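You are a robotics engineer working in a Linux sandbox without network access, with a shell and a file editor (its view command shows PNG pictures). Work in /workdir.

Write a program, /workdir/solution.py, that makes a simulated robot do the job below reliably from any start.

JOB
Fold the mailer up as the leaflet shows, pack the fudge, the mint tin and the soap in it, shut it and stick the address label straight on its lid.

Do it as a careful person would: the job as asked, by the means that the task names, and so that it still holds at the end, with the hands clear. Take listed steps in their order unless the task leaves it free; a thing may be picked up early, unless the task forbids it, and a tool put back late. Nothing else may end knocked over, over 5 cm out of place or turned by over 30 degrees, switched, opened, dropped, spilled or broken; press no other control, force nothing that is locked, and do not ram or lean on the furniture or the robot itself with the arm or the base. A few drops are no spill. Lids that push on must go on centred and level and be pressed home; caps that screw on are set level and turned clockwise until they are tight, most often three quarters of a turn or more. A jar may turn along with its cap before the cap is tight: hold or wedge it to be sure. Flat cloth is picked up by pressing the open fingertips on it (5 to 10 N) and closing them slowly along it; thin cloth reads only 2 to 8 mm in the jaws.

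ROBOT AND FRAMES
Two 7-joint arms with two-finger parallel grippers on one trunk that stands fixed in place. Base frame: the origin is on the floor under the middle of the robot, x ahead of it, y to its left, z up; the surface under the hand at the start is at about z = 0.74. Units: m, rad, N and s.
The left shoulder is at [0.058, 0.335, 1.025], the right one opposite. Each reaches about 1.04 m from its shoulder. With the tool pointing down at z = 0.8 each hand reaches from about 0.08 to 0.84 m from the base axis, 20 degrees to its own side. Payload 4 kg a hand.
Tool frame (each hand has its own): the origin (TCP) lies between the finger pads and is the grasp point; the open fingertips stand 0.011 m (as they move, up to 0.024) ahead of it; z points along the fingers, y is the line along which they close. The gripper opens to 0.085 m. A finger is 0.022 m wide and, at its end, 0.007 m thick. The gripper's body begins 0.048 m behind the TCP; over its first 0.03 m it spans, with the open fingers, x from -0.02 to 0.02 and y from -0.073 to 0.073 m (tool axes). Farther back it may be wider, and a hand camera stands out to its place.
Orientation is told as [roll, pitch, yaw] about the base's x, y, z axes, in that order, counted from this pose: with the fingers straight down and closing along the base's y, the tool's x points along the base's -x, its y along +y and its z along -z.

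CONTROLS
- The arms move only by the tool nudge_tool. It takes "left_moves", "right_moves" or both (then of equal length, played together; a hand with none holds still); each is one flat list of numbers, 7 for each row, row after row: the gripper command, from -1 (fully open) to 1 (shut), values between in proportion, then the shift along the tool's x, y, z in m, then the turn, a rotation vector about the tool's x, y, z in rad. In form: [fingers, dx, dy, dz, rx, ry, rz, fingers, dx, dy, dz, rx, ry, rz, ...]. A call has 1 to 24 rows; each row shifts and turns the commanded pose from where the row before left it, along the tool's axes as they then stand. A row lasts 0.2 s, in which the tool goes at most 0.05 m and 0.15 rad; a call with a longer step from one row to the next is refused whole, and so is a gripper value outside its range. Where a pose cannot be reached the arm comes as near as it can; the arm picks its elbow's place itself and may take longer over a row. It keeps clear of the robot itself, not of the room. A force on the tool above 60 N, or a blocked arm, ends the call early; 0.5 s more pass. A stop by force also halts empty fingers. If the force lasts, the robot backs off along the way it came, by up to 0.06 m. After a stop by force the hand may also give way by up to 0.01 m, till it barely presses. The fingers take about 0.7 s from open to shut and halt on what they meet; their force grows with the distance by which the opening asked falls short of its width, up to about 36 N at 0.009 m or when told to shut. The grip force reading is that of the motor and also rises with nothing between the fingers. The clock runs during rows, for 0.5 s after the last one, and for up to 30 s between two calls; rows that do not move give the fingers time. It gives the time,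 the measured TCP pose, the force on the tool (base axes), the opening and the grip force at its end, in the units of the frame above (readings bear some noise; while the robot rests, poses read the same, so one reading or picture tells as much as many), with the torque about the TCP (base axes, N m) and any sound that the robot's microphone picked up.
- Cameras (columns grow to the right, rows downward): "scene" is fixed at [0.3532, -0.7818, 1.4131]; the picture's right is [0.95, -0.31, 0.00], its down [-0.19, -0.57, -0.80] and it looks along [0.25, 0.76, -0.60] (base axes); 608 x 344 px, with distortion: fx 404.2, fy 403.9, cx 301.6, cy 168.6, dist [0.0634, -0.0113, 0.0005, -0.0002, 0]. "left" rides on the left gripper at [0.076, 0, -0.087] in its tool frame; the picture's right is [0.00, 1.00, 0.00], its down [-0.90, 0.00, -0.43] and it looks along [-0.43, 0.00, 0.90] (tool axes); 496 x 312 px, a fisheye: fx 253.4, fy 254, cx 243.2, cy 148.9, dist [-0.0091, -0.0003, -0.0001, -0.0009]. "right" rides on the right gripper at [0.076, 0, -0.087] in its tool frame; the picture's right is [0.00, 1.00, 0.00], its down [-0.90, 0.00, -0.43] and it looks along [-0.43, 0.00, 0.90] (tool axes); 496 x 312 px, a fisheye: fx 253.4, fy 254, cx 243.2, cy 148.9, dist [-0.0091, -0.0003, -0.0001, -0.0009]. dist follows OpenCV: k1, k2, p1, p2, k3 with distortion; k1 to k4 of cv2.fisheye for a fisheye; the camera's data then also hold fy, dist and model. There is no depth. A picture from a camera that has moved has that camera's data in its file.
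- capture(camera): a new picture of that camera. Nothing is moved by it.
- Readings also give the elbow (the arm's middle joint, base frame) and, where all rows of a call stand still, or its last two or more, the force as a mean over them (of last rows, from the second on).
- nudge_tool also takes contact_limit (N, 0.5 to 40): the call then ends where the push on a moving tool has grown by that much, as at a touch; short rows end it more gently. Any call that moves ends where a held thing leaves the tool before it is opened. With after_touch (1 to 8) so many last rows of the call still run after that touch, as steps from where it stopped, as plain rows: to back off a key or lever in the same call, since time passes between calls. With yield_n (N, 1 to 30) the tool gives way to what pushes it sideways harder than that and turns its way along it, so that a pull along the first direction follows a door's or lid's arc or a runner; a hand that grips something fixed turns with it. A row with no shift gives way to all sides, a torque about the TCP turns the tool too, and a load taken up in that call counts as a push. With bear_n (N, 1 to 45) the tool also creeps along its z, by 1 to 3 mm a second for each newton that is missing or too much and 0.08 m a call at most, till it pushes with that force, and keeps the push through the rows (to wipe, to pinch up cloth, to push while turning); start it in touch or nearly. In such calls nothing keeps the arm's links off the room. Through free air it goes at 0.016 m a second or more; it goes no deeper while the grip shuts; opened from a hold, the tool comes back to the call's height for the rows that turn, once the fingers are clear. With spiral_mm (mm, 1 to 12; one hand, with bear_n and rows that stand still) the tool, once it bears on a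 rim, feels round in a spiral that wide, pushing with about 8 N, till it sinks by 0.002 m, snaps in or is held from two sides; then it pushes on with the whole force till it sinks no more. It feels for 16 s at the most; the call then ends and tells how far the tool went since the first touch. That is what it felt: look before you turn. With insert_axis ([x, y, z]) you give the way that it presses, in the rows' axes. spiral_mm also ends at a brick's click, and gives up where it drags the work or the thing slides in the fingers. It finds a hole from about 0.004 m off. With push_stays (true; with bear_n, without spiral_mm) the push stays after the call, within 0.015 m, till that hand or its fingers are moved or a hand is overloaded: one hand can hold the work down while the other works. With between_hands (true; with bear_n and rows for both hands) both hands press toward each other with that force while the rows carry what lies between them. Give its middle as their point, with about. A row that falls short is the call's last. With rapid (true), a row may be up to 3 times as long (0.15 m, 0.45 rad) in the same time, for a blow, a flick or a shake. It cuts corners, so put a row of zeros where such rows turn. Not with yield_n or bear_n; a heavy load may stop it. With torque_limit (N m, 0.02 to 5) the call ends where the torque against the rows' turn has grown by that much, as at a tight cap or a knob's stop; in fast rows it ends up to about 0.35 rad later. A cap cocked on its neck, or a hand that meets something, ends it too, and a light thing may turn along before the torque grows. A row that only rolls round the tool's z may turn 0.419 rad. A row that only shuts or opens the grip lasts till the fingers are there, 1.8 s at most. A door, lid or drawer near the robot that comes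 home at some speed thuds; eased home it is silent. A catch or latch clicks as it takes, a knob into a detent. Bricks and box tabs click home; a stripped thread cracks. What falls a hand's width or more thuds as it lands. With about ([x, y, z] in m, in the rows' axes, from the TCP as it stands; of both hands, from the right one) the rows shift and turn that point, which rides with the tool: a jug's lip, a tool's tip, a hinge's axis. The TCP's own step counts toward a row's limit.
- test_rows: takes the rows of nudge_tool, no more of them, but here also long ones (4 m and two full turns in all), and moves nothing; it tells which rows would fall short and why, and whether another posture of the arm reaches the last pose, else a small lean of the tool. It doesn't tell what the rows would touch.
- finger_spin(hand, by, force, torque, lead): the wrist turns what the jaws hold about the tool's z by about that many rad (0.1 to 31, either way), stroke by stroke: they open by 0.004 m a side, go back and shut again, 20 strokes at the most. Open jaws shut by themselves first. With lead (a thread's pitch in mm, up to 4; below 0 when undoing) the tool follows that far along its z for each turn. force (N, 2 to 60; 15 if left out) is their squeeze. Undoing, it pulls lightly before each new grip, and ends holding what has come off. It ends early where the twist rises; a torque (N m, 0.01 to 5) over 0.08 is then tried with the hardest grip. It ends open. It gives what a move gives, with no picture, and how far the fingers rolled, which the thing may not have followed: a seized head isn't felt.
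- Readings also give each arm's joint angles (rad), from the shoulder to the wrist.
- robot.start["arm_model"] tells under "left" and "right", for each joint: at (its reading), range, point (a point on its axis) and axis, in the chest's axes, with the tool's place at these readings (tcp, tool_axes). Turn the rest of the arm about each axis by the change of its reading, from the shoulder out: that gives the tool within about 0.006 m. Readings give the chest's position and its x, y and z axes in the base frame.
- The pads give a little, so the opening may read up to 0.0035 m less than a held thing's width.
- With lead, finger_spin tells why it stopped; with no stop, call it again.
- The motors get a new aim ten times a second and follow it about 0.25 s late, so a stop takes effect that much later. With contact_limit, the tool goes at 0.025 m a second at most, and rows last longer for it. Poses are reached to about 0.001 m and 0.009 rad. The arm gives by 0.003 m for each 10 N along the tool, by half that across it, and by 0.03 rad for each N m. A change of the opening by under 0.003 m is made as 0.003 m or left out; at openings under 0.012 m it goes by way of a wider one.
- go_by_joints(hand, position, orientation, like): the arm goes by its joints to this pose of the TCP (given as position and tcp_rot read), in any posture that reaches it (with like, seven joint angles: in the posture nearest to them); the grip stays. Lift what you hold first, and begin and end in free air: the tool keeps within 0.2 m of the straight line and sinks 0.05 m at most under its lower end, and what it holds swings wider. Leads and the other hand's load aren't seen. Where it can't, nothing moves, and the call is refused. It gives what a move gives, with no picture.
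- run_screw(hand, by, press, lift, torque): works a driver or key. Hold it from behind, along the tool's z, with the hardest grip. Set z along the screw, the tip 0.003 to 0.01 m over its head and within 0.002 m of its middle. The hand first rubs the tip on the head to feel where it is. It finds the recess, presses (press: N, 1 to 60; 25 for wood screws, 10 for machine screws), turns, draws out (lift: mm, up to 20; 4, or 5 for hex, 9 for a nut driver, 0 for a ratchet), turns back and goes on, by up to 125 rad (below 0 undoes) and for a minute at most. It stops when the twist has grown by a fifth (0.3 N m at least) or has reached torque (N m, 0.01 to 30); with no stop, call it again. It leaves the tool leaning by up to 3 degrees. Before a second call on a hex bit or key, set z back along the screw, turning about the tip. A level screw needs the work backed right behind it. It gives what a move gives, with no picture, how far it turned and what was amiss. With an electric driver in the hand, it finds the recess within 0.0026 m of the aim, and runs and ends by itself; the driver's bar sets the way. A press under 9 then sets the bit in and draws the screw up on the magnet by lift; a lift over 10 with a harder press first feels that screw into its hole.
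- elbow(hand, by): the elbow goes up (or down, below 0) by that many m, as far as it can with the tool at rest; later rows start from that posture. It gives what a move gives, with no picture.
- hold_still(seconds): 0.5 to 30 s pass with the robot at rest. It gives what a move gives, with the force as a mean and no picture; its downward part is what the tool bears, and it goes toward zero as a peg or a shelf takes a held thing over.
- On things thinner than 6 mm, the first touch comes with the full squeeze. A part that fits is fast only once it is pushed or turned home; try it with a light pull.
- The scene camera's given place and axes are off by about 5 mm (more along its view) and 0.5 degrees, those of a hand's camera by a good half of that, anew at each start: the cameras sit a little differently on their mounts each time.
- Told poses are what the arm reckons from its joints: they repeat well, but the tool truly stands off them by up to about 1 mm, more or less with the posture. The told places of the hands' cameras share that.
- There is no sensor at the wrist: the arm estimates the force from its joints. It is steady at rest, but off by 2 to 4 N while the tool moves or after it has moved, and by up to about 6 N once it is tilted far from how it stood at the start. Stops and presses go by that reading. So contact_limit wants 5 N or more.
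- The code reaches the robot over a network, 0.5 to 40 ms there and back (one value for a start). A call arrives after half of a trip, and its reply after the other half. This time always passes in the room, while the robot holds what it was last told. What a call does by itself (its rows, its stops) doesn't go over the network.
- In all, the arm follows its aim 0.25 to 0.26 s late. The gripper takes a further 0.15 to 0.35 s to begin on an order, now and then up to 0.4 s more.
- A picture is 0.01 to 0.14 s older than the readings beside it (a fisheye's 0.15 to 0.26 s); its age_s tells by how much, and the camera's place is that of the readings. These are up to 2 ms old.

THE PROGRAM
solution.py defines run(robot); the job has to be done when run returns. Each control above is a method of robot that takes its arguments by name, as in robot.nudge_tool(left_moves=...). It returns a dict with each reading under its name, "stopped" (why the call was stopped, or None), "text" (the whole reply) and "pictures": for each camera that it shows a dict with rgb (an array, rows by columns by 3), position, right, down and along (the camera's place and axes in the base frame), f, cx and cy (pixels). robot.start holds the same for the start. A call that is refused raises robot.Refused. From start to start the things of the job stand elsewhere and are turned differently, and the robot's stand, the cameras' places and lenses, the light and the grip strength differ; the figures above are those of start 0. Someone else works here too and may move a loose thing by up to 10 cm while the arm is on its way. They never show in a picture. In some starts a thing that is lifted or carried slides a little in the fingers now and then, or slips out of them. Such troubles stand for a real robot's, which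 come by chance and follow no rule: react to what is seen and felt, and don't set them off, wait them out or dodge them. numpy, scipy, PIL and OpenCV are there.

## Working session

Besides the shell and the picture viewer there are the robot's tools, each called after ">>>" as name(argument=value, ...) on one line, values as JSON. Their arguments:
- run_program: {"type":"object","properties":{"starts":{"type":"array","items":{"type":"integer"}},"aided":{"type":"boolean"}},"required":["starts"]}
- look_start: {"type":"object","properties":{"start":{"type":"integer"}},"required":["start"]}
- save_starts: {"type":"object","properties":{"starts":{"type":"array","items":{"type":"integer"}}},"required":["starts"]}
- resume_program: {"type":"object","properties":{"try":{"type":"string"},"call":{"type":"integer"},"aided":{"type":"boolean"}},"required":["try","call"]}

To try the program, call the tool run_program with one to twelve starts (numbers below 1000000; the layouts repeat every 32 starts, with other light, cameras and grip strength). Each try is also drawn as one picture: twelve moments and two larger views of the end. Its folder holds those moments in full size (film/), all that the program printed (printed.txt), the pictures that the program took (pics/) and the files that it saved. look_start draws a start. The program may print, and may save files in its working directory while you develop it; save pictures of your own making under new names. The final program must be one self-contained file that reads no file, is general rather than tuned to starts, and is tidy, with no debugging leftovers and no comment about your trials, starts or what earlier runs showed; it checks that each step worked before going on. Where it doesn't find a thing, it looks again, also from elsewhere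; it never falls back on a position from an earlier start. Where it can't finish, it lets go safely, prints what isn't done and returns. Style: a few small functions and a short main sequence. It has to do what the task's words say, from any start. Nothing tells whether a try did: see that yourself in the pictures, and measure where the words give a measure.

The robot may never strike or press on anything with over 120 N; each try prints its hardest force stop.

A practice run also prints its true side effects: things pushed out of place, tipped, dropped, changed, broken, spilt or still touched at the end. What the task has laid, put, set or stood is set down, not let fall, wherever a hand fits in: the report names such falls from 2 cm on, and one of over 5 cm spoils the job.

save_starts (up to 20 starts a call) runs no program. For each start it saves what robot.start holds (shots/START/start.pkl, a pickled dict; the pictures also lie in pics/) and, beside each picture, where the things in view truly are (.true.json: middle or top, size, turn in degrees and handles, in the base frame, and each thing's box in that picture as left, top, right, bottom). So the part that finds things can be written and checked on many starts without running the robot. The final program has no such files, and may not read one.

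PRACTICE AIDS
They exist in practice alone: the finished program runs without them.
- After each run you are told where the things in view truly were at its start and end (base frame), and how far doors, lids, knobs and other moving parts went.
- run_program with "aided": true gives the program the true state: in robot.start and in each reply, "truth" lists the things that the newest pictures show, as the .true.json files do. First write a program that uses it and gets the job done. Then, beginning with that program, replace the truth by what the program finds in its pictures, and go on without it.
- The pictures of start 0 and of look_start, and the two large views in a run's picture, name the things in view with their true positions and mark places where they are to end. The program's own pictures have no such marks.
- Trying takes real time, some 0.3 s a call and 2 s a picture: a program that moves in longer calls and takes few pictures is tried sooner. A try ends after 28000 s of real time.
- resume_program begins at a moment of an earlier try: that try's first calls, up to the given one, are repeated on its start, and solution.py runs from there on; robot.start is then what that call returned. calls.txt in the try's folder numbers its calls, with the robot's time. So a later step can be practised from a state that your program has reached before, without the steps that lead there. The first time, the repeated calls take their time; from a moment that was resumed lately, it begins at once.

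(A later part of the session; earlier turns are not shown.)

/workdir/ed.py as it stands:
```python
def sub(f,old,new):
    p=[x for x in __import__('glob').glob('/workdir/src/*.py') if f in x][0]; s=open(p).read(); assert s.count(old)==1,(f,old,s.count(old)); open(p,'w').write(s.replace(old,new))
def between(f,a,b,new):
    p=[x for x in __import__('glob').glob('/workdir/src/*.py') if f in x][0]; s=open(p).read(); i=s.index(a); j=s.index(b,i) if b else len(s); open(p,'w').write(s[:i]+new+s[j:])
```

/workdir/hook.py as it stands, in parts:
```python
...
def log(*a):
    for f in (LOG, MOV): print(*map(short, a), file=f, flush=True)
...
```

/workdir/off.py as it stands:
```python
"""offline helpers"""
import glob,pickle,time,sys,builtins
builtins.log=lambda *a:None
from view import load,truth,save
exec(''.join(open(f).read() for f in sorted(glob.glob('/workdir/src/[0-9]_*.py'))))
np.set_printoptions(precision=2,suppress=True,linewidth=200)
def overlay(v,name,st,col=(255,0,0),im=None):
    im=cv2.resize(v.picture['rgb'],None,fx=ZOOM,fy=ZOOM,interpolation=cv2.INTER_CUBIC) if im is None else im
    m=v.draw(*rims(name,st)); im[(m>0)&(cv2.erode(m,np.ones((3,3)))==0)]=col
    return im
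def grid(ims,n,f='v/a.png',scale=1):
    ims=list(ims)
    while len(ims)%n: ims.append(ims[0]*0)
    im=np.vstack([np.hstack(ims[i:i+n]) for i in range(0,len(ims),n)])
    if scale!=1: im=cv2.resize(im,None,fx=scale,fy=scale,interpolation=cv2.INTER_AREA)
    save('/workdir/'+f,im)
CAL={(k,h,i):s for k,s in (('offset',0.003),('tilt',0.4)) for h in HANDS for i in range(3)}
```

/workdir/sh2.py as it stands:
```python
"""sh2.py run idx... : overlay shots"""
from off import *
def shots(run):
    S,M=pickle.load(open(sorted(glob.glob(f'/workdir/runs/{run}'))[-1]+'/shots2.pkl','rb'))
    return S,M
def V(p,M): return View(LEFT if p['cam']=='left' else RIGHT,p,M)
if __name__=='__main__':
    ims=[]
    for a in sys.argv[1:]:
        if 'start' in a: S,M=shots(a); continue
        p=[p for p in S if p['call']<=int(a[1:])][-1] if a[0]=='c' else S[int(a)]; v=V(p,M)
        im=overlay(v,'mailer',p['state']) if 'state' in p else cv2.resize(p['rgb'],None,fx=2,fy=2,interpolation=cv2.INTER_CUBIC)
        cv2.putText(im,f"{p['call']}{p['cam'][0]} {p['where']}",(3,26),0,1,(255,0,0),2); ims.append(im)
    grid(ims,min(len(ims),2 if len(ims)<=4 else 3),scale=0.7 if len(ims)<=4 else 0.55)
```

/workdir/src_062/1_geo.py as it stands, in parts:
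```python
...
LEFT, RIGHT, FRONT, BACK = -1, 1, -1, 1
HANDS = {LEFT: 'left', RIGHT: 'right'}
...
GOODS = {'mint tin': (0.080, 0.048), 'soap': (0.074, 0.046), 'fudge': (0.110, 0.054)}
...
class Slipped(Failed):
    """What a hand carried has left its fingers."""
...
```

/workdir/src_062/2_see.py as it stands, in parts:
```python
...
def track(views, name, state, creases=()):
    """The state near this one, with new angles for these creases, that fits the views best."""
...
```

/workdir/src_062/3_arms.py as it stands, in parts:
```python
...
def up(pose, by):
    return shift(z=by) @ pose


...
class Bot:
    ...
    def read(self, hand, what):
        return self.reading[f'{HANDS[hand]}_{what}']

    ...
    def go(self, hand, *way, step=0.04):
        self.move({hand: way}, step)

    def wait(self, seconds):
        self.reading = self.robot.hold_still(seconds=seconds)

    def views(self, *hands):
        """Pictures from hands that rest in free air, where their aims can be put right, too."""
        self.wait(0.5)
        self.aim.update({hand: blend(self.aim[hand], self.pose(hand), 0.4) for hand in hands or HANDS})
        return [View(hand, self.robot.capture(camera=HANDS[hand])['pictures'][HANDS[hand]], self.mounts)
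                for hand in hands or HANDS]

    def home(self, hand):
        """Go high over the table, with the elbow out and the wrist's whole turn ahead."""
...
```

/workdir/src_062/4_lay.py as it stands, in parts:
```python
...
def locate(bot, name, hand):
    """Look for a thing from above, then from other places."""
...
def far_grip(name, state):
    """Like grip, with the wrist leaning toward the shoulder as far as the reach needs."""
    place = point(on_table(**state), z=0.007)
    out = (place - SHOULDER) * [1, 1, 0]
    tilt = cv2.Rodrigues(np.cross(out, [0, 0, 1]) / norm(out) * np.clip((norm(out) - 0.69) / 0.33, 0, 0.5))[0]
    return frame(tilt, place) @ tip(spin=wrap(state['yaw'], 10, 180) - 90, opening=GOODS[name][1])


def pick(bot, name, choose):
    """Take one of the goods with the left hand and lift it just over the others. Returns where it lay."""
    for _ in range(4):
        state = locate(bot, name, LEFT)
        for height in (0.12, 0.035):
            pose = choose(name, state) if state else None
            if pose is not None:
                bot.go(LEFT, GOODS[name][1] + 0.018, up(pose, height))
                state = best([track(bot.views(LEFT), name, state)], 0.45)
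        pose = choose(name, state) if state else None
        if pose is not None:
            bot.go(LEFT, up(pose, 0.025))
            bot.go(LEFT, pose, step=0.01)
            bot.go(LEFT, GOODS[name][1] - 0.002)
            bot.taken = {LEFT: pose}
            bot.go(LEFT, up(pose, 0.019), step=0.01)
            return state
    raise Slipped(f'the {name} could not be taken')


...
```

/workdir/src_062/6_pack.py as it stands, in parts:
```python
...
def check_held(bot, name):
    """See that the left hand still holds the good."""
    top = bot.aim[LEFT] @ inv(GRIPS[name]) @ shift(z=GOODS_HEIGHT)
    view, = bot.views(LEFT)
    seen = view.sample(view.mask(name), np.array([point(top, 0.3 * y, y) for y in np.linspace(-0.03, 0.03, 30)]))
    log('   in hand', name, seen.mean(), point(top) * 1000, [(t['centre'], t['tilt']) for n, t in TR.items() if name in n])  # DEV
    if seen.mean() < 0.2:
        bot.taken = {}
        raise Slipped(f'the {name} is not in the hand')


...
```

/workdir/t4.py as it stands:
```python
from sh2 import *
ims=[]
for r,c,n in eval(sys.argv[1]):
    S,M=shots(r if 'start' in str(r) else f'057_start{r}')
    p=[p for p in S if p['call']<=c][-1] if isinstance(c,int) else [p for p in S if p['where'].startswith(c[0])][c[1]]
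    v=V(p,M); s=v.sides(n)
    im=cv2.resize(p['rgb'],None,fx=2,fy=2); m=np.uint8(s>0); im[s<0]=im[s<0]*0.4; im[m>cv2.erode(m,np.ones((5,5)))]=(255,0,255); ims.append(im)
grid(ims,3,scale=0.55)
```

```bash
cd /workdir && for a in "101 378 383" "103 389 394" "103 437 443" "104 96 102" "109 71 77" "120 457 461"; do set -- $a; echo "# $1"; ./mv 062_start$1 $2 $3 | sed 's/ | .*//'; done; echo "# 86";  ./mv 057_start86 54 60 | sed 's/ | .*//'; python3 - <<'E'
from sh2 import *
for r,c,n in (('062_start101',377,'fudge'),('062_start103',437,'fudge'),('062_start104',96,'fudge'),('062_start109',71,'fudge'),('062_start100',396,'fudge'),('062_start120',454,'fudge'),('057_start75',35,'fudge')):
    S,M=shots(r); i=[i for i,p in enumerate(S) if p['call']<=c][-1]; p=S[i]
    g=lambda p:[(t['centre'],t['yaw'],t['size'],t['tilt']) for t in p['truth'] if t['name']==n]
    t=g(p)[0]; s=track([V(p,M)],n,dict(x=t[0][0],y=t[0][1],yaw=t[1]))
    print(r,g(S[i-1]),t[:2],np.round([s['x'],s['y'],s['yaw']],4).tolist(),[g(q) for q in S[i+1:i+5] if g(q)][0])
E
```

```text
# 101
378 pick:550 l:e0,0,0 F0,-2,-2 w72 g0
379 pick:551 l:e0,0,0 F-1,-1,0 w72 g0
380 pick:552 l:e0,0,0 F-1,-1,0 w53 g11
381 pick:554 l:e0,1,0 F-1,-2,-2 w42 g0
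   >> 381 pick:554 stopped in row 2 (left hand): the held thing left the tool; the commanded pose is now the measured one
382 pack:911 l:e0,-1,0 F-2,-1,-2 w52 g0
# 103
389 pick:550 l:e-1,-1,0 F1,1,-1 w64 g0
390 pick:551 l:e0,-1,0 F1,0,0 w64 g0
391 pick:552 l:e0,-1,0 F0,0,-1 w46 g17
392 pick:554 l:e0,0,0 F0,0,2 w44 g0
   >> 392 pick:554 stopped in row 2 (left hand): the held thing left the tool; the commanded pose is now the measured one
393 pack:911 l:e-1,0,0 F0,2,-2 w44 g0
# 103
438 pick:550 l:e-1,0,0 F1,0,0 w72 g0
439 pick:551 l:e0,-1,0 F1,1,0 w72 g0
440 pick:552 l:e0,-1,0 F1,1,0 w54 g0
   >> 440 pick:552 heard: crack
   >> 440 pick:552 stopped in row 1 (left hand): the held thing left the tool; the commanded pose is now the measured one
441 pick:552 l:e0,-1,0 F1,2,0 w54 g0
442 pick:554 l:e0,0,0 F0,1,-2 w54 g0
443 pack:904 l:e0,0,1 F0,1,-2 w54 g0
# 104
97 pick:550 l:e0,0,0 F1,-2,0 w72 g0
98 pick:551 l:e0,0,-1 F0,-1,-1 w72 g0
99 pick:552 l:e-1,0,0 F0,-2,0 w50 g25
100 pick:554 l:e0,0,-6 F0,-1,-2 w55 g2
   >> 100 pick:554 stopped in row 2 (left hand): the held thing left the tool; the commanded pose is now the measured one
101 put_aside:580 l:e0,0,0 F0,0,-1 w52 g0
102 make_room:586 l:e-1,0,0 F0,-1,-1 w52 g0
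# 109
72 pick:550 l:e0,0,0 F0,0,2 w72 g0
73 pick:551 l:e0,0,0 F-1,-1,-1 w72 g0
74 pick:552 l:e0,0,0 F-1,0,0 w52 g21
75 pick:554 l:e0,0,-1 F0,1,-3 w53 g0
   >> 75 pick:554 heard: crack
   >> 75 pick:554 stopped in row 2 (left hand): the held thing left the tool; the commanded pose is now the measured one
76 put_aside:580 l:e0,0,-1 F0,0,-2 w53 g0
77 make_room:586 l:e0,0,-1 F1,0,-2 w53 g0
# 120
457 pick:552 l:e0,0,0 F0,0,3 w54 g3
458 pick:554 l:e0,1,0 F-2,-1,0 w54 g3
459 pack:904 l:e32,33,-75 F0,0,2 w52 g0
   >> 459 pack:904 stopped in row 8 (left hand): the held thing left the tool; the commanded pose is now the measured one
460 pack:911 l:e0,0,0 F-1,1,2 w52 g0
# 86
55 pick:551 l:e1,1,1 F0,1,1 w68 g0
56 pick:552 l:e0,0,-1 F-2,2,1 w68 g0
57 pick:553 l:e1,0,5 F-3,3,4 w42 g1
58 pick:555 l:e0,0,0 F2,2,0 w45 g0
59 put_aside:579 l:e-1,0,0 F0,0,-1 w45 g0
60 set_down:561 l:e-1,0,0 F0,1,2 w45 g0
062_start101 [([0.613, 0.496, 0.748], -83.0, [0.11, 0.054, 0.016], 0)] ([0.613, 0.496, 0.748], -83.0) [0.6116, 0.4946, -82.4399] [([0.613, 0.496, 0.748], -83.0, [0.11, 0.054, 0.016], 0)]
062_start103 [([0.653, 0.422, 0.748], 162.0, [0.11, 0.054, 0.016], 0)] ([0.653, 0.422, 0.748], 162.0) [0.6531, 0.4236, 161.9836] [([0.653, 0.422, 0.748], 162.0, [0.11, 0.054, 0.016], 0)]
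062_start104 [([0.575, 0.312, 0.748], 114.0, [0.11, 0.054, 0.016], 0)] ([0.575, 0.312, 0.748], 114.0) [0.5741, 0.312, 114.4473] [([0.575, 0.311, 0.748], 114.0, [0.11, 0.054, 0.016], 0)]
062_start109 [([0.453, 0.086, 0.748], 165.0, [0.11, 0.054, 0.016], 0)] ([0.453, 0.086, 0.748], 165.0) [0.4524, 0.0865, 165.6036] [([0.453, 0.086, 0.748], 166.0, [0.11, 0.054, 0.016], 0)]
062_start100 [([0.68, 0.446, 0.748], -99.0, [0.11, 0.054, 0.016], 0)] ([0.68, 0.446, 0.748], -99.0) [0.679, 0.4475, -98.8116] [([0.5, 0.291, 0.842], -90.0, [0.11, 0.054, 0.016], 0)]
062_start120 [([0.644, 0.436, 0.748], 161.0, [0.11, 0.054, 0.016], 0)] ([0.644, 0.436, 0.748], 161.0) [0.6444, 0.4366, 160.9914] [([0.583, 0.377, 0.748], 132.0, [0.11, 0.054, 0.016], 0)]
057_start75 [([0.822, 0.453, 0.748], 68.0, [0.11, 0.054, 0.016], 0)] ([0.822, 0.453, 0.748], 68.0) [0.8208, 0.454, 67.7777] [([0.596, 0.699, 0.748], 68.0, [0.11, 0.054, 0.016], 0)]
```

```bash
cd /workdir && cat > x1.py <<'E'
def feel(bot):
    for hand in HANDS: bot.home(hand)
    name='fudge'
    state = locate(bot, name, LEFT)
    t=TR['fudge']; state=dict(x=t['centre'][0],y=t['centre'][1],yaw=t['yaw'])
    pose=far_grip(name,state)
    def rd(): return f"{bot.read(LEFT,'opening')*1000:.1f}/{bot.read(LEFT,'grip_force'):.1f}"
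    bot.go(LEFT,0.072,up(pose,0.1),up(pose,0.03))
    o='free'
    for w in (0.054,0.053,0.052):
        bot.go(LEFT,0.059); bot.go(LEFT,w); o+=f' {w*1000:.1f}: '+rd(); bot.wait(1); o+=' '+rd()
    log(o)
    bot.go(LEFT,0.072); bot.go(LEFT,pose,step=0.01)
    for w in np.arange(0.0545,0.0505,-0.0003):
        bot.go(LEFT,0.059); bot.go(LEFT,w); o=f'{w*1000:.1f}: '+rd()
        for s in (0.5,2): bot.wait(s); o+=' '+rd()
        bot.go(LEFT,up(pose,0.012),step=0.006); o+=' up '+rd()+f" z{TR['fudge']['centre'][2]}"
        bot.views(LEFT); o+=f" {TR['fudge']['centre'][2]}"
        bot.go(LEFT,pose,step=0.006)
        log(o)
        if bot.read(LEFT,'grip_force')>12: break
    bot.go(LEFT,0.072)
def STEPS(): return [feel]
E
./mk2 x1.py
```

```text
1253 lines
```

>>> run_program(starts=[103,104,110], aided=true)

```text
start 103: the program ran to its end; ended at 178 s after 136 calls; force stops 0; side effects: post fudge broken; picture: runs/063_start103/film.png
truly, at the start (base frame, m): mailer middle [0.53, 0.086, 0.741], turned -106.0 degrees; fudge middle [0.653, 0.422, 0.748], turned 162.0 degrees; mailer inside top [0.534, 0.085, 0.743], turned -106.0 degrees; mint tin middle [0.721, 0.273, 0.748], turned -170.0 degrees; soap middle [0.527, 0.437, 0.748], turned 118.0 degrees; address label middle [0.508, -0.313, 0.816], turned -109.0 degrees; mailer left inner wall middle [0.588, 0.286, 0.741], turned to 0.0 degrees (shut 90.0, open 0.0); mailer right front ear middle [0.407, -0.005, 0.741], turned to -0.0 degrees (shut 90.0, open 0.0); mailer left wall top middle [0.578, 0.25, 0.741], turned to 0.0 degrees (shut 90.0, open 0.0); mailer left front ear middle [0.475, 0.228, 0.741], turned to -0.0 degrees (shut 90.0, open 0.0); mailer left outer wall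 middle [0.567, 0.214, 0.741], turned to -0.0 degrees (shut 90.0, open 0.0); mailer right wall top middle [0.482, -0.078, 0.741], turned to 0.0 degrees (shut 90.0, open 0.0); mailer right outer wall middle [0.493, -0.042, 0.741], turned to -0.0 degrees (shut 90.0, open 0.0); mailer right inner wall middle [0.472, -0.114, 0.741], turned to 0.0 degrees (shut 90.0, open 0.0); mailer front wall middle [0.44, 0.112, 0.741], turned to 0.0 degrees (shut 90.0, open 0.0); mailer left back ear middle [0.652, 0.177, 0.741], turned to 0.0 degrees (shut 90.0, open 0.0)
truly, at the end (base frame, m): mailer middle [0.53, 0.086, 0.741], turned -106.0 degrees; fudge middle [0.652, 0.422, 0.748], turned 162.0 degrees; mailer inside top [0.534, 0.085, 0.743], turned -106.0 degrees; mint tin middle [0.721, 0.273, 0.748], turned -170.0 degrees; soap middle [0.527, 0.437, 0.748], turned 118.0 degrees; address label middle [0.508, -0.313, 0.816], turned -109.0 degrees
truly, parts that move: mailer left inner wall turns from 90 (shut) to 0 (open) degrees: 0 at the start, 0 to 0 on the way, 0 at the end; mailer right front ear turns from 90 (shut) to 0 (open) degrees: -0 at the start, -0 to -0 on the way, -0 at the end; mailer left wall top turns from 90 (shut) to 0 (open) degrees: 0 at the start, 0 to 0 on the way, 0 at the end; mailer left front ear turns from 90 (shut) to 0 (open) degrees: -0 at the start, -0 to -0 on the way, -0 at the end; mailer left outer wall turns from 90 (shut) to 0 (open) degrees: -0 at the start, -0 to -0 on the way, -0 at the end; mailer right wall top turns from 90 (shut) to 0 (open) degrees: 0 at the start, 0 to 0 on the way, 0 at the end; mailer right outer wall turns from 90 (shut) to 0 (open) degrees: -0 at the start, -0 to -0 on the way, -0 at the end; mailer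 right inner wall turns from 90 (shut) to 0 (open) degrees: 0 at the start, 0 to 0 on the way, 0 at the end

start 104: the program ran to its end; ended at 173 s after 137 calls; force stops 0; side effects: none; picture: runs/063_start104/film.png
truly, at the start (base frame, m): mailer middle [0.569, -0.072, 0.741], turned -18.0 degrees; fudge middle [0.575, 0.312, 0.748], turned 114.0 degrees; mailer inside top [0.57, -0.068, 0.743], turned -18.0 degrees; mint tin middle [0.38, 0.319, 0.748], turned -84.0 degrees; soap middle [0.71, 0.352, 0.748], turned 80.0 degrees; address label middle [0.438, -0.333, 0.816], turned -78.0 degrees; mailer front wall middle [0.54, -0.16, 0.741], turned to 0.0 degrees (shut 90.0, open 0.0); label feeder middle [0.471, -0.326, 0.777], turned -78.0 degrees; mailer left front ear middle [0.425, -0.122, 0.741], turned to -0.0 degrees (shut 90.0, open 0.0); mailer right front ear middle [0.656, -0.197, 0.741], turned to -0.0 degrees (shut 90.0, open 0.0); mailer left outer wall middle [0.442, -0.031, 0.741], turned to -0.0 degrees (shut 90.0, open 0.0); mailer left wall top middle [0.406, -0.019, 0.741], turned to 0.0 degrees (shut 90.0, open 0.0); mailer right outer wall middle [0.695, -0.113, 0.741], turned to -0.0 degrees (shut 90.0, open 0.0); mailer left lid wing middle [0.519, 0.14, 0.741], turned to 0.0 degrees (shut 90.0, open 0.0); mailer tuck flap middle [0.654, 0.188, 0.741], turned to -0.0 degrees (shut 90.0, open 0.0); mailer back wall middle [0.598, 0.017, 0.741], turned to -0.0 degrees (shut 90.0, open 0.0)
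truly, at the end (base frame, m): mailer middle [0.569, -0.072, 0.741], turned -18.0 degrees; fudge middle [0.575, 0.311, 0.748], turned 114.0 degrees; mailer inside top [0.57, -0.068, 0.743], turned -18.0 degrees; mint tin middle [0.38, 0.319, 0.748], turned -84.0 degrees; soap middle [0.71, 0.352, 0.748], turned 80.0 degrees; address label middle [0.438, -0.333, 0.816], turned -78.0 degrees
truly, parts that move: mailer front wall turns from 90 (shut) to 0 (open) degrees: 0 at the start, 0 to 0 on the way, 0 at the end; mailer left front ear turns from 90 (shut) to 0 (open) degrees: -0 at the start, -0 to -0 on the way, -0 at the end; mailer right front ear turns from 90 (shut) to 0 (open) degrees: -0 at the start, -0 to -0 on the way, -0 at the end; mailer left outer wall turns from 90 (shut) to 0 (open) degrees: -0 at the start, -0 to -0 on the way, -0 at the end; mailer left wall top turns from 90 (shut) to 0 (open) degrees: 0 at the start, 0 to 0 on the way, 0 at the end; mailer right outer wall turns from 90 (shut) to 0 (open) degrees: -0 at the start, -0 to -0 on the way, -0 at the end; mailer left lid wing turns from 90 (shut) to 0 (open) degrees: 0 at the start, 0 to 0 on the way, 0 at the end; mailer tuck flap turns from 90 (shut) to 0 (open) degrees: -0 at the start, -0 to -0 on the way, -0 at the end

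start 110: the program ran to its end; ended at 160 s after 135 calls; force stops 0; side effects: none; picture: runs/063_start110/film.png
truly, at the start (base frame, m): mailer middle [0.626, -0.009, 0.741], turned 172.0 degrees; fudge middle [0.652, 0.381, 0.748], turned 177.0 degrees; mailer inside top [0.626, -0.013, 0.743], turned 172.0 degrees; mint tin middle [0.521, 0.284, 0.748], turned 28.0 degrees; soap middle [0.774, 0.214, 0.748], turned -169.0 degrees; address label middle [0.645, -0.457, 0.816], turned -70.0 degrees; mailer right lid wing middle [0.49, -0.178, 0.741], turned to 0.0 degrees (shut 90.0, open 0.0); mailer lid middle [0.602, -0.193, 0.741], turned to -0.0 degrees (shut 90.0, open 0.0); mailer right back ear middle [0.494, -0.084, 0.741], turned to 0.0 degrees (shut 90.0, open 0.0); mailer tuck flap middle [0.59, -0.28, 0.741], turned to -0.0 degrees (shut 90.0, open 0.0); mailer back wall middle [0.614, -0.102, 0.741], turned to -0.0 degrees (shut 90.0, open 0.0); mailer right outer wall middle [0.494, 0.009, 0.741], turned to -0.0 degrees (shut 90.0, open 0.0); mailer left lid wing middle [0.713, -0.208, 0.741], turned to 0.0 degrees (shut 90.0, open 0.0); mailer right wall top middle [0.457, 0.014, 0.741], turned to -0.0 degrees (shut 90.0, open 0.0); mailer right inner wall middle [0.42, 0.019, 0.741], turned to -0.0 degrees (shut 90.0, open 0.0); mailer left back ear middle [0.734, -0.116, 0.741], turned to 0.0 degrees (shut 90.0, open 0.0)
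truly, at the end (base frame, m): mailer middle [0.626, -0.009, 0.741], turned 172.0 degrees; fudge middle [0.651, 0.381, 0.748], turned 177.0 degrees; mailer inside top [0.626, -0.013, 0.743], turned 172.0 degrees; mint tin middle [0.521, 0.284, 0.748], turned 28.0 degrees; soap middle [0.774, 0.214, 0.748], turned -169.0 degrees; address label middle [0.645, -0.457, 0.816], turned -70.0 degrees
truly, parts that move: mailer right lid wing turns from 90 (shut) to 0 (open) degrees: 0 at the start, 0 to 0 on the way, 0 at the end; mailer lid turns from 90 (shut) to 0 (open) degrees: -0 at the start, -0 to -0 on the way, -0 at the end; mailer right back ear turns from 90 (shut) to 0 (open) degrees: 0 at the start, 0 to 0 on the way, 0 at the end; mailer tuck flap turns from 90 (shut) to 0 (open) degrees: -0 at the start, -0 to -0 on the way, -0 at the end; mailer back wall turns from 90 (shut) to 0 (open) degrees: -0 at the start, -0 to -0 on the way, -0 at the end; mailer right outer wall turns from 90 (shut) to 0 (open) degrees: -0 at the start, -0 to -0 on the way, -0 at the end; mailer left lid wing turns from 90 (shut) to 0 (open) degrees: 0 at the start, 0 to 0 on the way, 0 at the end; mailer right wall top turns from 90 (shut) to 0 (open) degrees: -0 at the start, -0 to -0 on the way, -0 at the end
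```

```bash
cd /workdir && ./lg2 | cut -c1-140
```

```text
#### runs/063_start103
free 54.0: 54.3/0.1 54.3/0.1 53.0: 53.2/0.0 53.2/0.0 52.0: 52.4/0.1 52.4/0.1
54.5: 54.3/0.1 54.3/0.3 54.3/0.0 up 54.3/0.1 z0.748 0.748
54.2: 54.3/0.1 54.3/0.1 54.3/0.0 up 54.3/0.1 z0.748 0.748
53.9: 54.3/0.1 54.3/0.3 54.3/0.3 up 54.3/0.0 z0.748 0.748
53.6: 54.3/0.1 54.3/0.1 54.3/0.1 up 54.3/0.0 z0.748 0.748
53.3: 53.5/1.0 53.5/1.4 53.5/2.1 up 53.5/1.2 z0.76 0.759
53.0: 54.0/0.9 54.0/1.2 54.0/0.4 up 54.0/0.8 z0.76 0.76
52.7: 53.5/2.2 53.5/2.4 53.5/2.8 up 53.5/2.5 z0.76 0.759
52.4: 53.2/3.4 53.2/3.4 53.2/3.4 up 53.2/3.3 z0.76 0.759
52.1: 53.2/3.4 53.2/3.6 53.2/3.7 up 53.2/3.3 z0.76 0.76
   >> 93 feel:1176 heard: crack
   >> 95 feel:1177 stopped in row 1 (left hand): the held thing left the tool; the commanded pose is now the measured one
51.8: 48.7/26.6 53.2/0.0 53.2/0.1 up 53.2/0.0 z0.748 0.748
51.5: 51.2/0.0 51.2/0.1 51.2/0.0 up 51.2/0.1 z0.748 0.748
51.2: 51.2/0.1 51.2/0.0 51.2/0.0 up 51.2/0.0 z0.748 0.748
50.9: 51.2/0.1 51.2/0.1 51.2/0.0 up 51.2/0.0 z0.748 0.748
50.6: 50.4/0.1 50.4/0.1 50.4/0.0 up 50.4/0.1 z0.748 0.748
== feel call 132 t169
== end call 136 t178
real 162.6
#### runs/063_start104
free 54.0: 54.4/0.1 54.4/0.1 53.0: 53.2/0.0 53.2/0.1 52.0: 52.4/0.0 52.4/0.0
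54.5: 54.4/0.1 54.4/0.0 54.4/0.0 up 54.4/0.1 z0.748 0.748
54.2: 54.4/0.0 54.4/0.1 54.4/0.0 up 54.4/0.1 z0.748 0.748
53.9: 54.4/0.1 54.4/0.1 54.4/0.0 up 54.4/0.0 z0.748 0.748
53.6: 54.4/0.1 54.4/0.0 54.4/0.0 up 54.4/0.1 z0.748 0.748
53.3: 53.6/1.4 53.6/1.6 53.6/1.7 up 53.6/0.8 z0.76 0.759
53.0: 54.0/0.0 54.0/0.3 54.0/0.5 up 53.6/0.0 z0.748 0.748
52.7: 53.6/1.9 53.6/1.1 53.6/2.2 up 53.6/2.2 z0.76 0.759
   >> 79 feel:1177 stopped in row 1 (left hand): the held thing left the tool; the commanded pose is now the measured one
52.4: 51.2/26.0 52.8/0.0 52.8/0.1 up 52.8/0.0 z0.748 0.748
52.1: 52.0/0.5 52.0/0.3 52.0/0.7 up 52.0/0.1 z0.748 0.748
51.8: 52.4/2.2 52.4/3.0 52.4/2.2 up 52.4/2.7 z0.761 0.76
51.5: 52.4/2.8 52.4/2.7 52.4/2.9 up 52.4/2.8 z0.76 0.759
51.2: 52.4/3.0 52.4/3.3 52.4/3.1 up 52.4/3.3 z0.761 0.76
   >> 120 feel:1177 stopped in row 1 (left hand): the held thing left the tool; the commanded pose is now the measured one
50.9: 49.6/25.9 51.6/2.8 51.6/2.8 up 51.6/2.7 z0.759 0.759
50.6: 51.6/2.7 51.6/2.7 51.6/2.5 up 51.6/2.3 z0.76 0.76
== feel call 133 t166
== end call 137 t172
real 169.6
#### runs/063_start110
free 54.0: 54.3/0.1 54.3/0.0 53.0: 53.2/0.1 53.2/0.0 52.0: 52.4/0.1 52.4/0.0
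54.5: 54.3/0.3 54.3/0.1 54.3/0.4 up 54.3/0.1 z0.748 0.748
54.2: 54.3/0.2 54.3/0.1 54.3/0.2 up 54.3/0.1 z0.748 0.748
53.9: 54.3/0.2 54.3/0.2 54.3/0.2 up 54.3/0.0 z0.748 0.748
53.6: 54.3/0.0 54.3/0.1 54.3/0.0 up 54.3/0.0 z0.748 0.748
53.3: 53.9/1.0 53.9/0.7 53.9/0.7 up 53.9/0.7 z0.761 0.76
53.0: 53.7/1.2 53.7/1.4 53.7/1.9 up 53.7/1.7 z0.76 0.76
52.7: 53.7/2.0 53.7/1.6 53.7/1.6 up 53.7/2.2 z0.76 0.76
52.4: 53.7/2.3 53.7/1.9 53.7/2.1 up 53.7/2.0 z0.76 0.76
52.1: 53.7/2.4 53.7/3.3 53.7/3.3 up 53.7/2.4 z0.76 0.76
51.8: 53.7/3.8 53.7/3.8 53.7/3.6 up 53.7/3.6 z0.76 0.76
51.5: 53.7/4.4 53.7/4.1 53.7/3.6 up 53.7/3.7 z0.76 0.76
51.2: 53.7/3.7 53.7/4.3 53.7/4.2 up 53.7/3.9 z0.76 0.76
50.9: 53.2/5.0 53.2/5.4 53.2/6.2 up 53.2/5.8 z0.76 0.76
50.6: 53.2/5.6 53.2/5.9 53.2/5.8 up 53.2/6.3 z0.76 0.76
== feel call 131 t152
== end call 135 t160
real 168.7
```

```bash
cd /workdir; python3 - <<'E'
from ed import *
sub('lay','def pick(','''def squeeze(bot, name):
    """Shut the fingers on a good. They feel their way to the fudge's carton, which jaws that are held up would crush."""
    width = GOODS[name][1]
    for short in np.arange(0.0007 if name == 'fudge' else 0.002, 0.0032, 0.00015):
        bot.go(LEFT, width + 0.004, width - short)
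        log('   squeeze', name, short * 1000, bot.read(LEFT, 'grip_force'))  # DEV
        if bot.read(LEFT, 'grip_force') > 1.25:
            return True
    return False


def pick(''')
between('lay',"            bot.go(LEFT, GOODS[name][1] - 0.002)","    raise Slipped(f'the {name} could not",'''            if squeeze(bot, name):
                bot.taken = {LEFT: pose}
                bot.go(LEFT, up(pose, 0.019), step=0.01)
                return state
            bot.go(LEFT, GOODS[name][1] + 0.018, up(pose, 0.1))
''')
sub('pack',"if seen.mean() < 0.2:","if seen.mean() < 0.2 and bot.read(LEFT, 'grip_force') < 1:")
E
./mv 062_start97 92 130 | grep -v 'look:\|push_over\|let_go'; cat runs/062_start106/log.txt | cut -c1-150; for s in 99 100 101 103 104 105 108 110 120; do c=$(grep -m1 'hold:' runs/062_start$s/moves.txt | cut -d' ' -f1); ./mv 062_start$s $((c+3)) $((c+4)) | tr '\n' ' '; grep -c 'raise_front' runs/062_start$s/moves.txt; done;  python3 t4.py "('062_start106',7,'mailer'),('062_start106',7,'table'),('062_start99',('check_held',0),'mint tin')"
```

```text
  look 95 (486,139,-85.9) q0.99 err 0.7,-0.4,0.1
== lay_out call 95
96 hold:640 l:e-1,-1,0 F-1,-2,2 w0 g31
97 hold:641 l:e-1,0,14 F-9,5,30 w0 g31 | (0.485, 0.138, -86.0, 0)
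98 lift_edge:658 r:e-1,0,0 F-1,-3,-1 w0 g28
99 lift_edge:659 r:e-1,0,0 F0,-4,0 w0 g28
100 lift_edge:662 l:e2,0,14 F-5,4,26 w0 g30 r:e-1,0,0 F0,-3,-1 w0 g28 | (0.487, 0.139, -86.0, 0)
101 lift_edge:664 r:e-1,0,1 F0,-2,0 w0 g27
  look 111 (486,143,-86.4) q0.99 err 1.3,0.3,-0.4 F=0
112 hold:640 l:e0,0,0 F-1,-1,1 w0 g30
113 hold:641 l:e-1,1,14 F-9,6,30 w0 g30
114 lift_edge:658 r:e0,0,1 F0,-2,0 w0 g28 | (0.486, 0.143, -86.0, 0)
115 lift_edge:659 r:e0,0,0 F1,-3,0 w0 g28
116 lift_edge:662 l:e2,1,14 F-5,5,28 w0 g30 r:e0,0,0 F1,-3,-1 w0 g28 | (0.488, 0.144, -87.0, 0)
117 lift_edge:664 r:e-1,-1,1 F2,-1,-1 w0 g28
  look 127 (487,148,-86.9) q0.99 err 1.3,-0.1,0.1 F=1
128 hold:640 l:e0,0,-1 F-3,0,2 w0 g31
129 hold:641 l:e0,0,13 F-9,6,30 w0 g31
130 lift_edge:658 r:e0,1,1 F0,-4,-2 w0 g28
   best [0.46]
   best [0.48]
   best [0.55]
   best [0.38]
FAILED run:1154 lay_out:624 calibrate:479 locate:469 the mailer is not seen
== end call 18 t35
real 28.59
102 lift_edge:659 r:e0,1,1 F-2,1,3 w0 g27 103 lift_edge:662 l:e3,0,13 F-2,7,29 w0 g28 r:e1,0,1 F-1,-1,0 w0 g26 | (0.458, 0.053, -89.0, 0) 29
106 lift_edge:659 r:e-1,0,0 F0,-1,3 w0 g20 107 lift_edge:662 l:e4,0,14 F2,5,22 w0 g19 r:e-2,0,0 F-6,-1,2 w0 g14 | (0.503, 0.118, -88.0, 0) F=86 15
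86 lift_edge:659 r:e0,0,-1 F0,0,1 w0 g23 87 lift_edge:662 l:e4,0,14 F-3,3,25 w0 g21 r:e-1,1,0 F-4,-1,0 w0 g18 | (0.501, 0.132, -84.0, 0) F=87 15
96 lift_edge:659 r:e-1,0,0 F0,-1,0 w0 g35 97 lift_edge:662 l:e1,0,13 F-4,6,24 w0 g34 r:e-1,0,1 F0,1,-1 w0 g34 | (0.503, 0.127, -88.0, 0) 43
172 lift_edge:659 r:e0,0,1 F-1,3,1 w0 g26 173 lift_edge:662 l:e3,0,13 F-4,5,24 w0 g24 r:e1,0,1 F-2,3,0 w0 g25 | (0.497, 0.121, -85.0, 0) F=3 29
123 lift_edge:659 r:e0,-1,1 F-1,-1,1 w0 g13 124 lift_edge:662 l:e3,0,14 F-2,4,23 w0 g17 r:e0,-1,1 F-2,-1,1 w0 g12 | (0.501, 0.087, -86.0, 0) F=2 29
99 lift_edge:659 r:e-1,0,0 F0,0,3 w0 g21 100 lift_edge:662 l:e4,0,14 F-1,4,22 w0 g21 r:e-2,0,1 F-4,0,2 w0 g16 | (0.5, 0.051, -90.0, 0) F=84 15
111 lift_edge:659 r:e1,0,0 F-2,1,2 w0 g13 112 lift_edge:662 l:e2,1,14 F-2,7,23 w0 g17 r:e-1,1,0 F-3,0,0 w0 g11 | (0.511, 0.029, -92.0, 0) F=82 15
123 lift_edge:659 r:e0,0,1 F-2,0,-1 w0 g33 124 lift_edge:662 l:e2,0,14 F-1,3,27 w0 g33 r:e1,1,1 F0,0,-2 w0 g32 | (0.489, 0.143, -86.0, 0) 43
```

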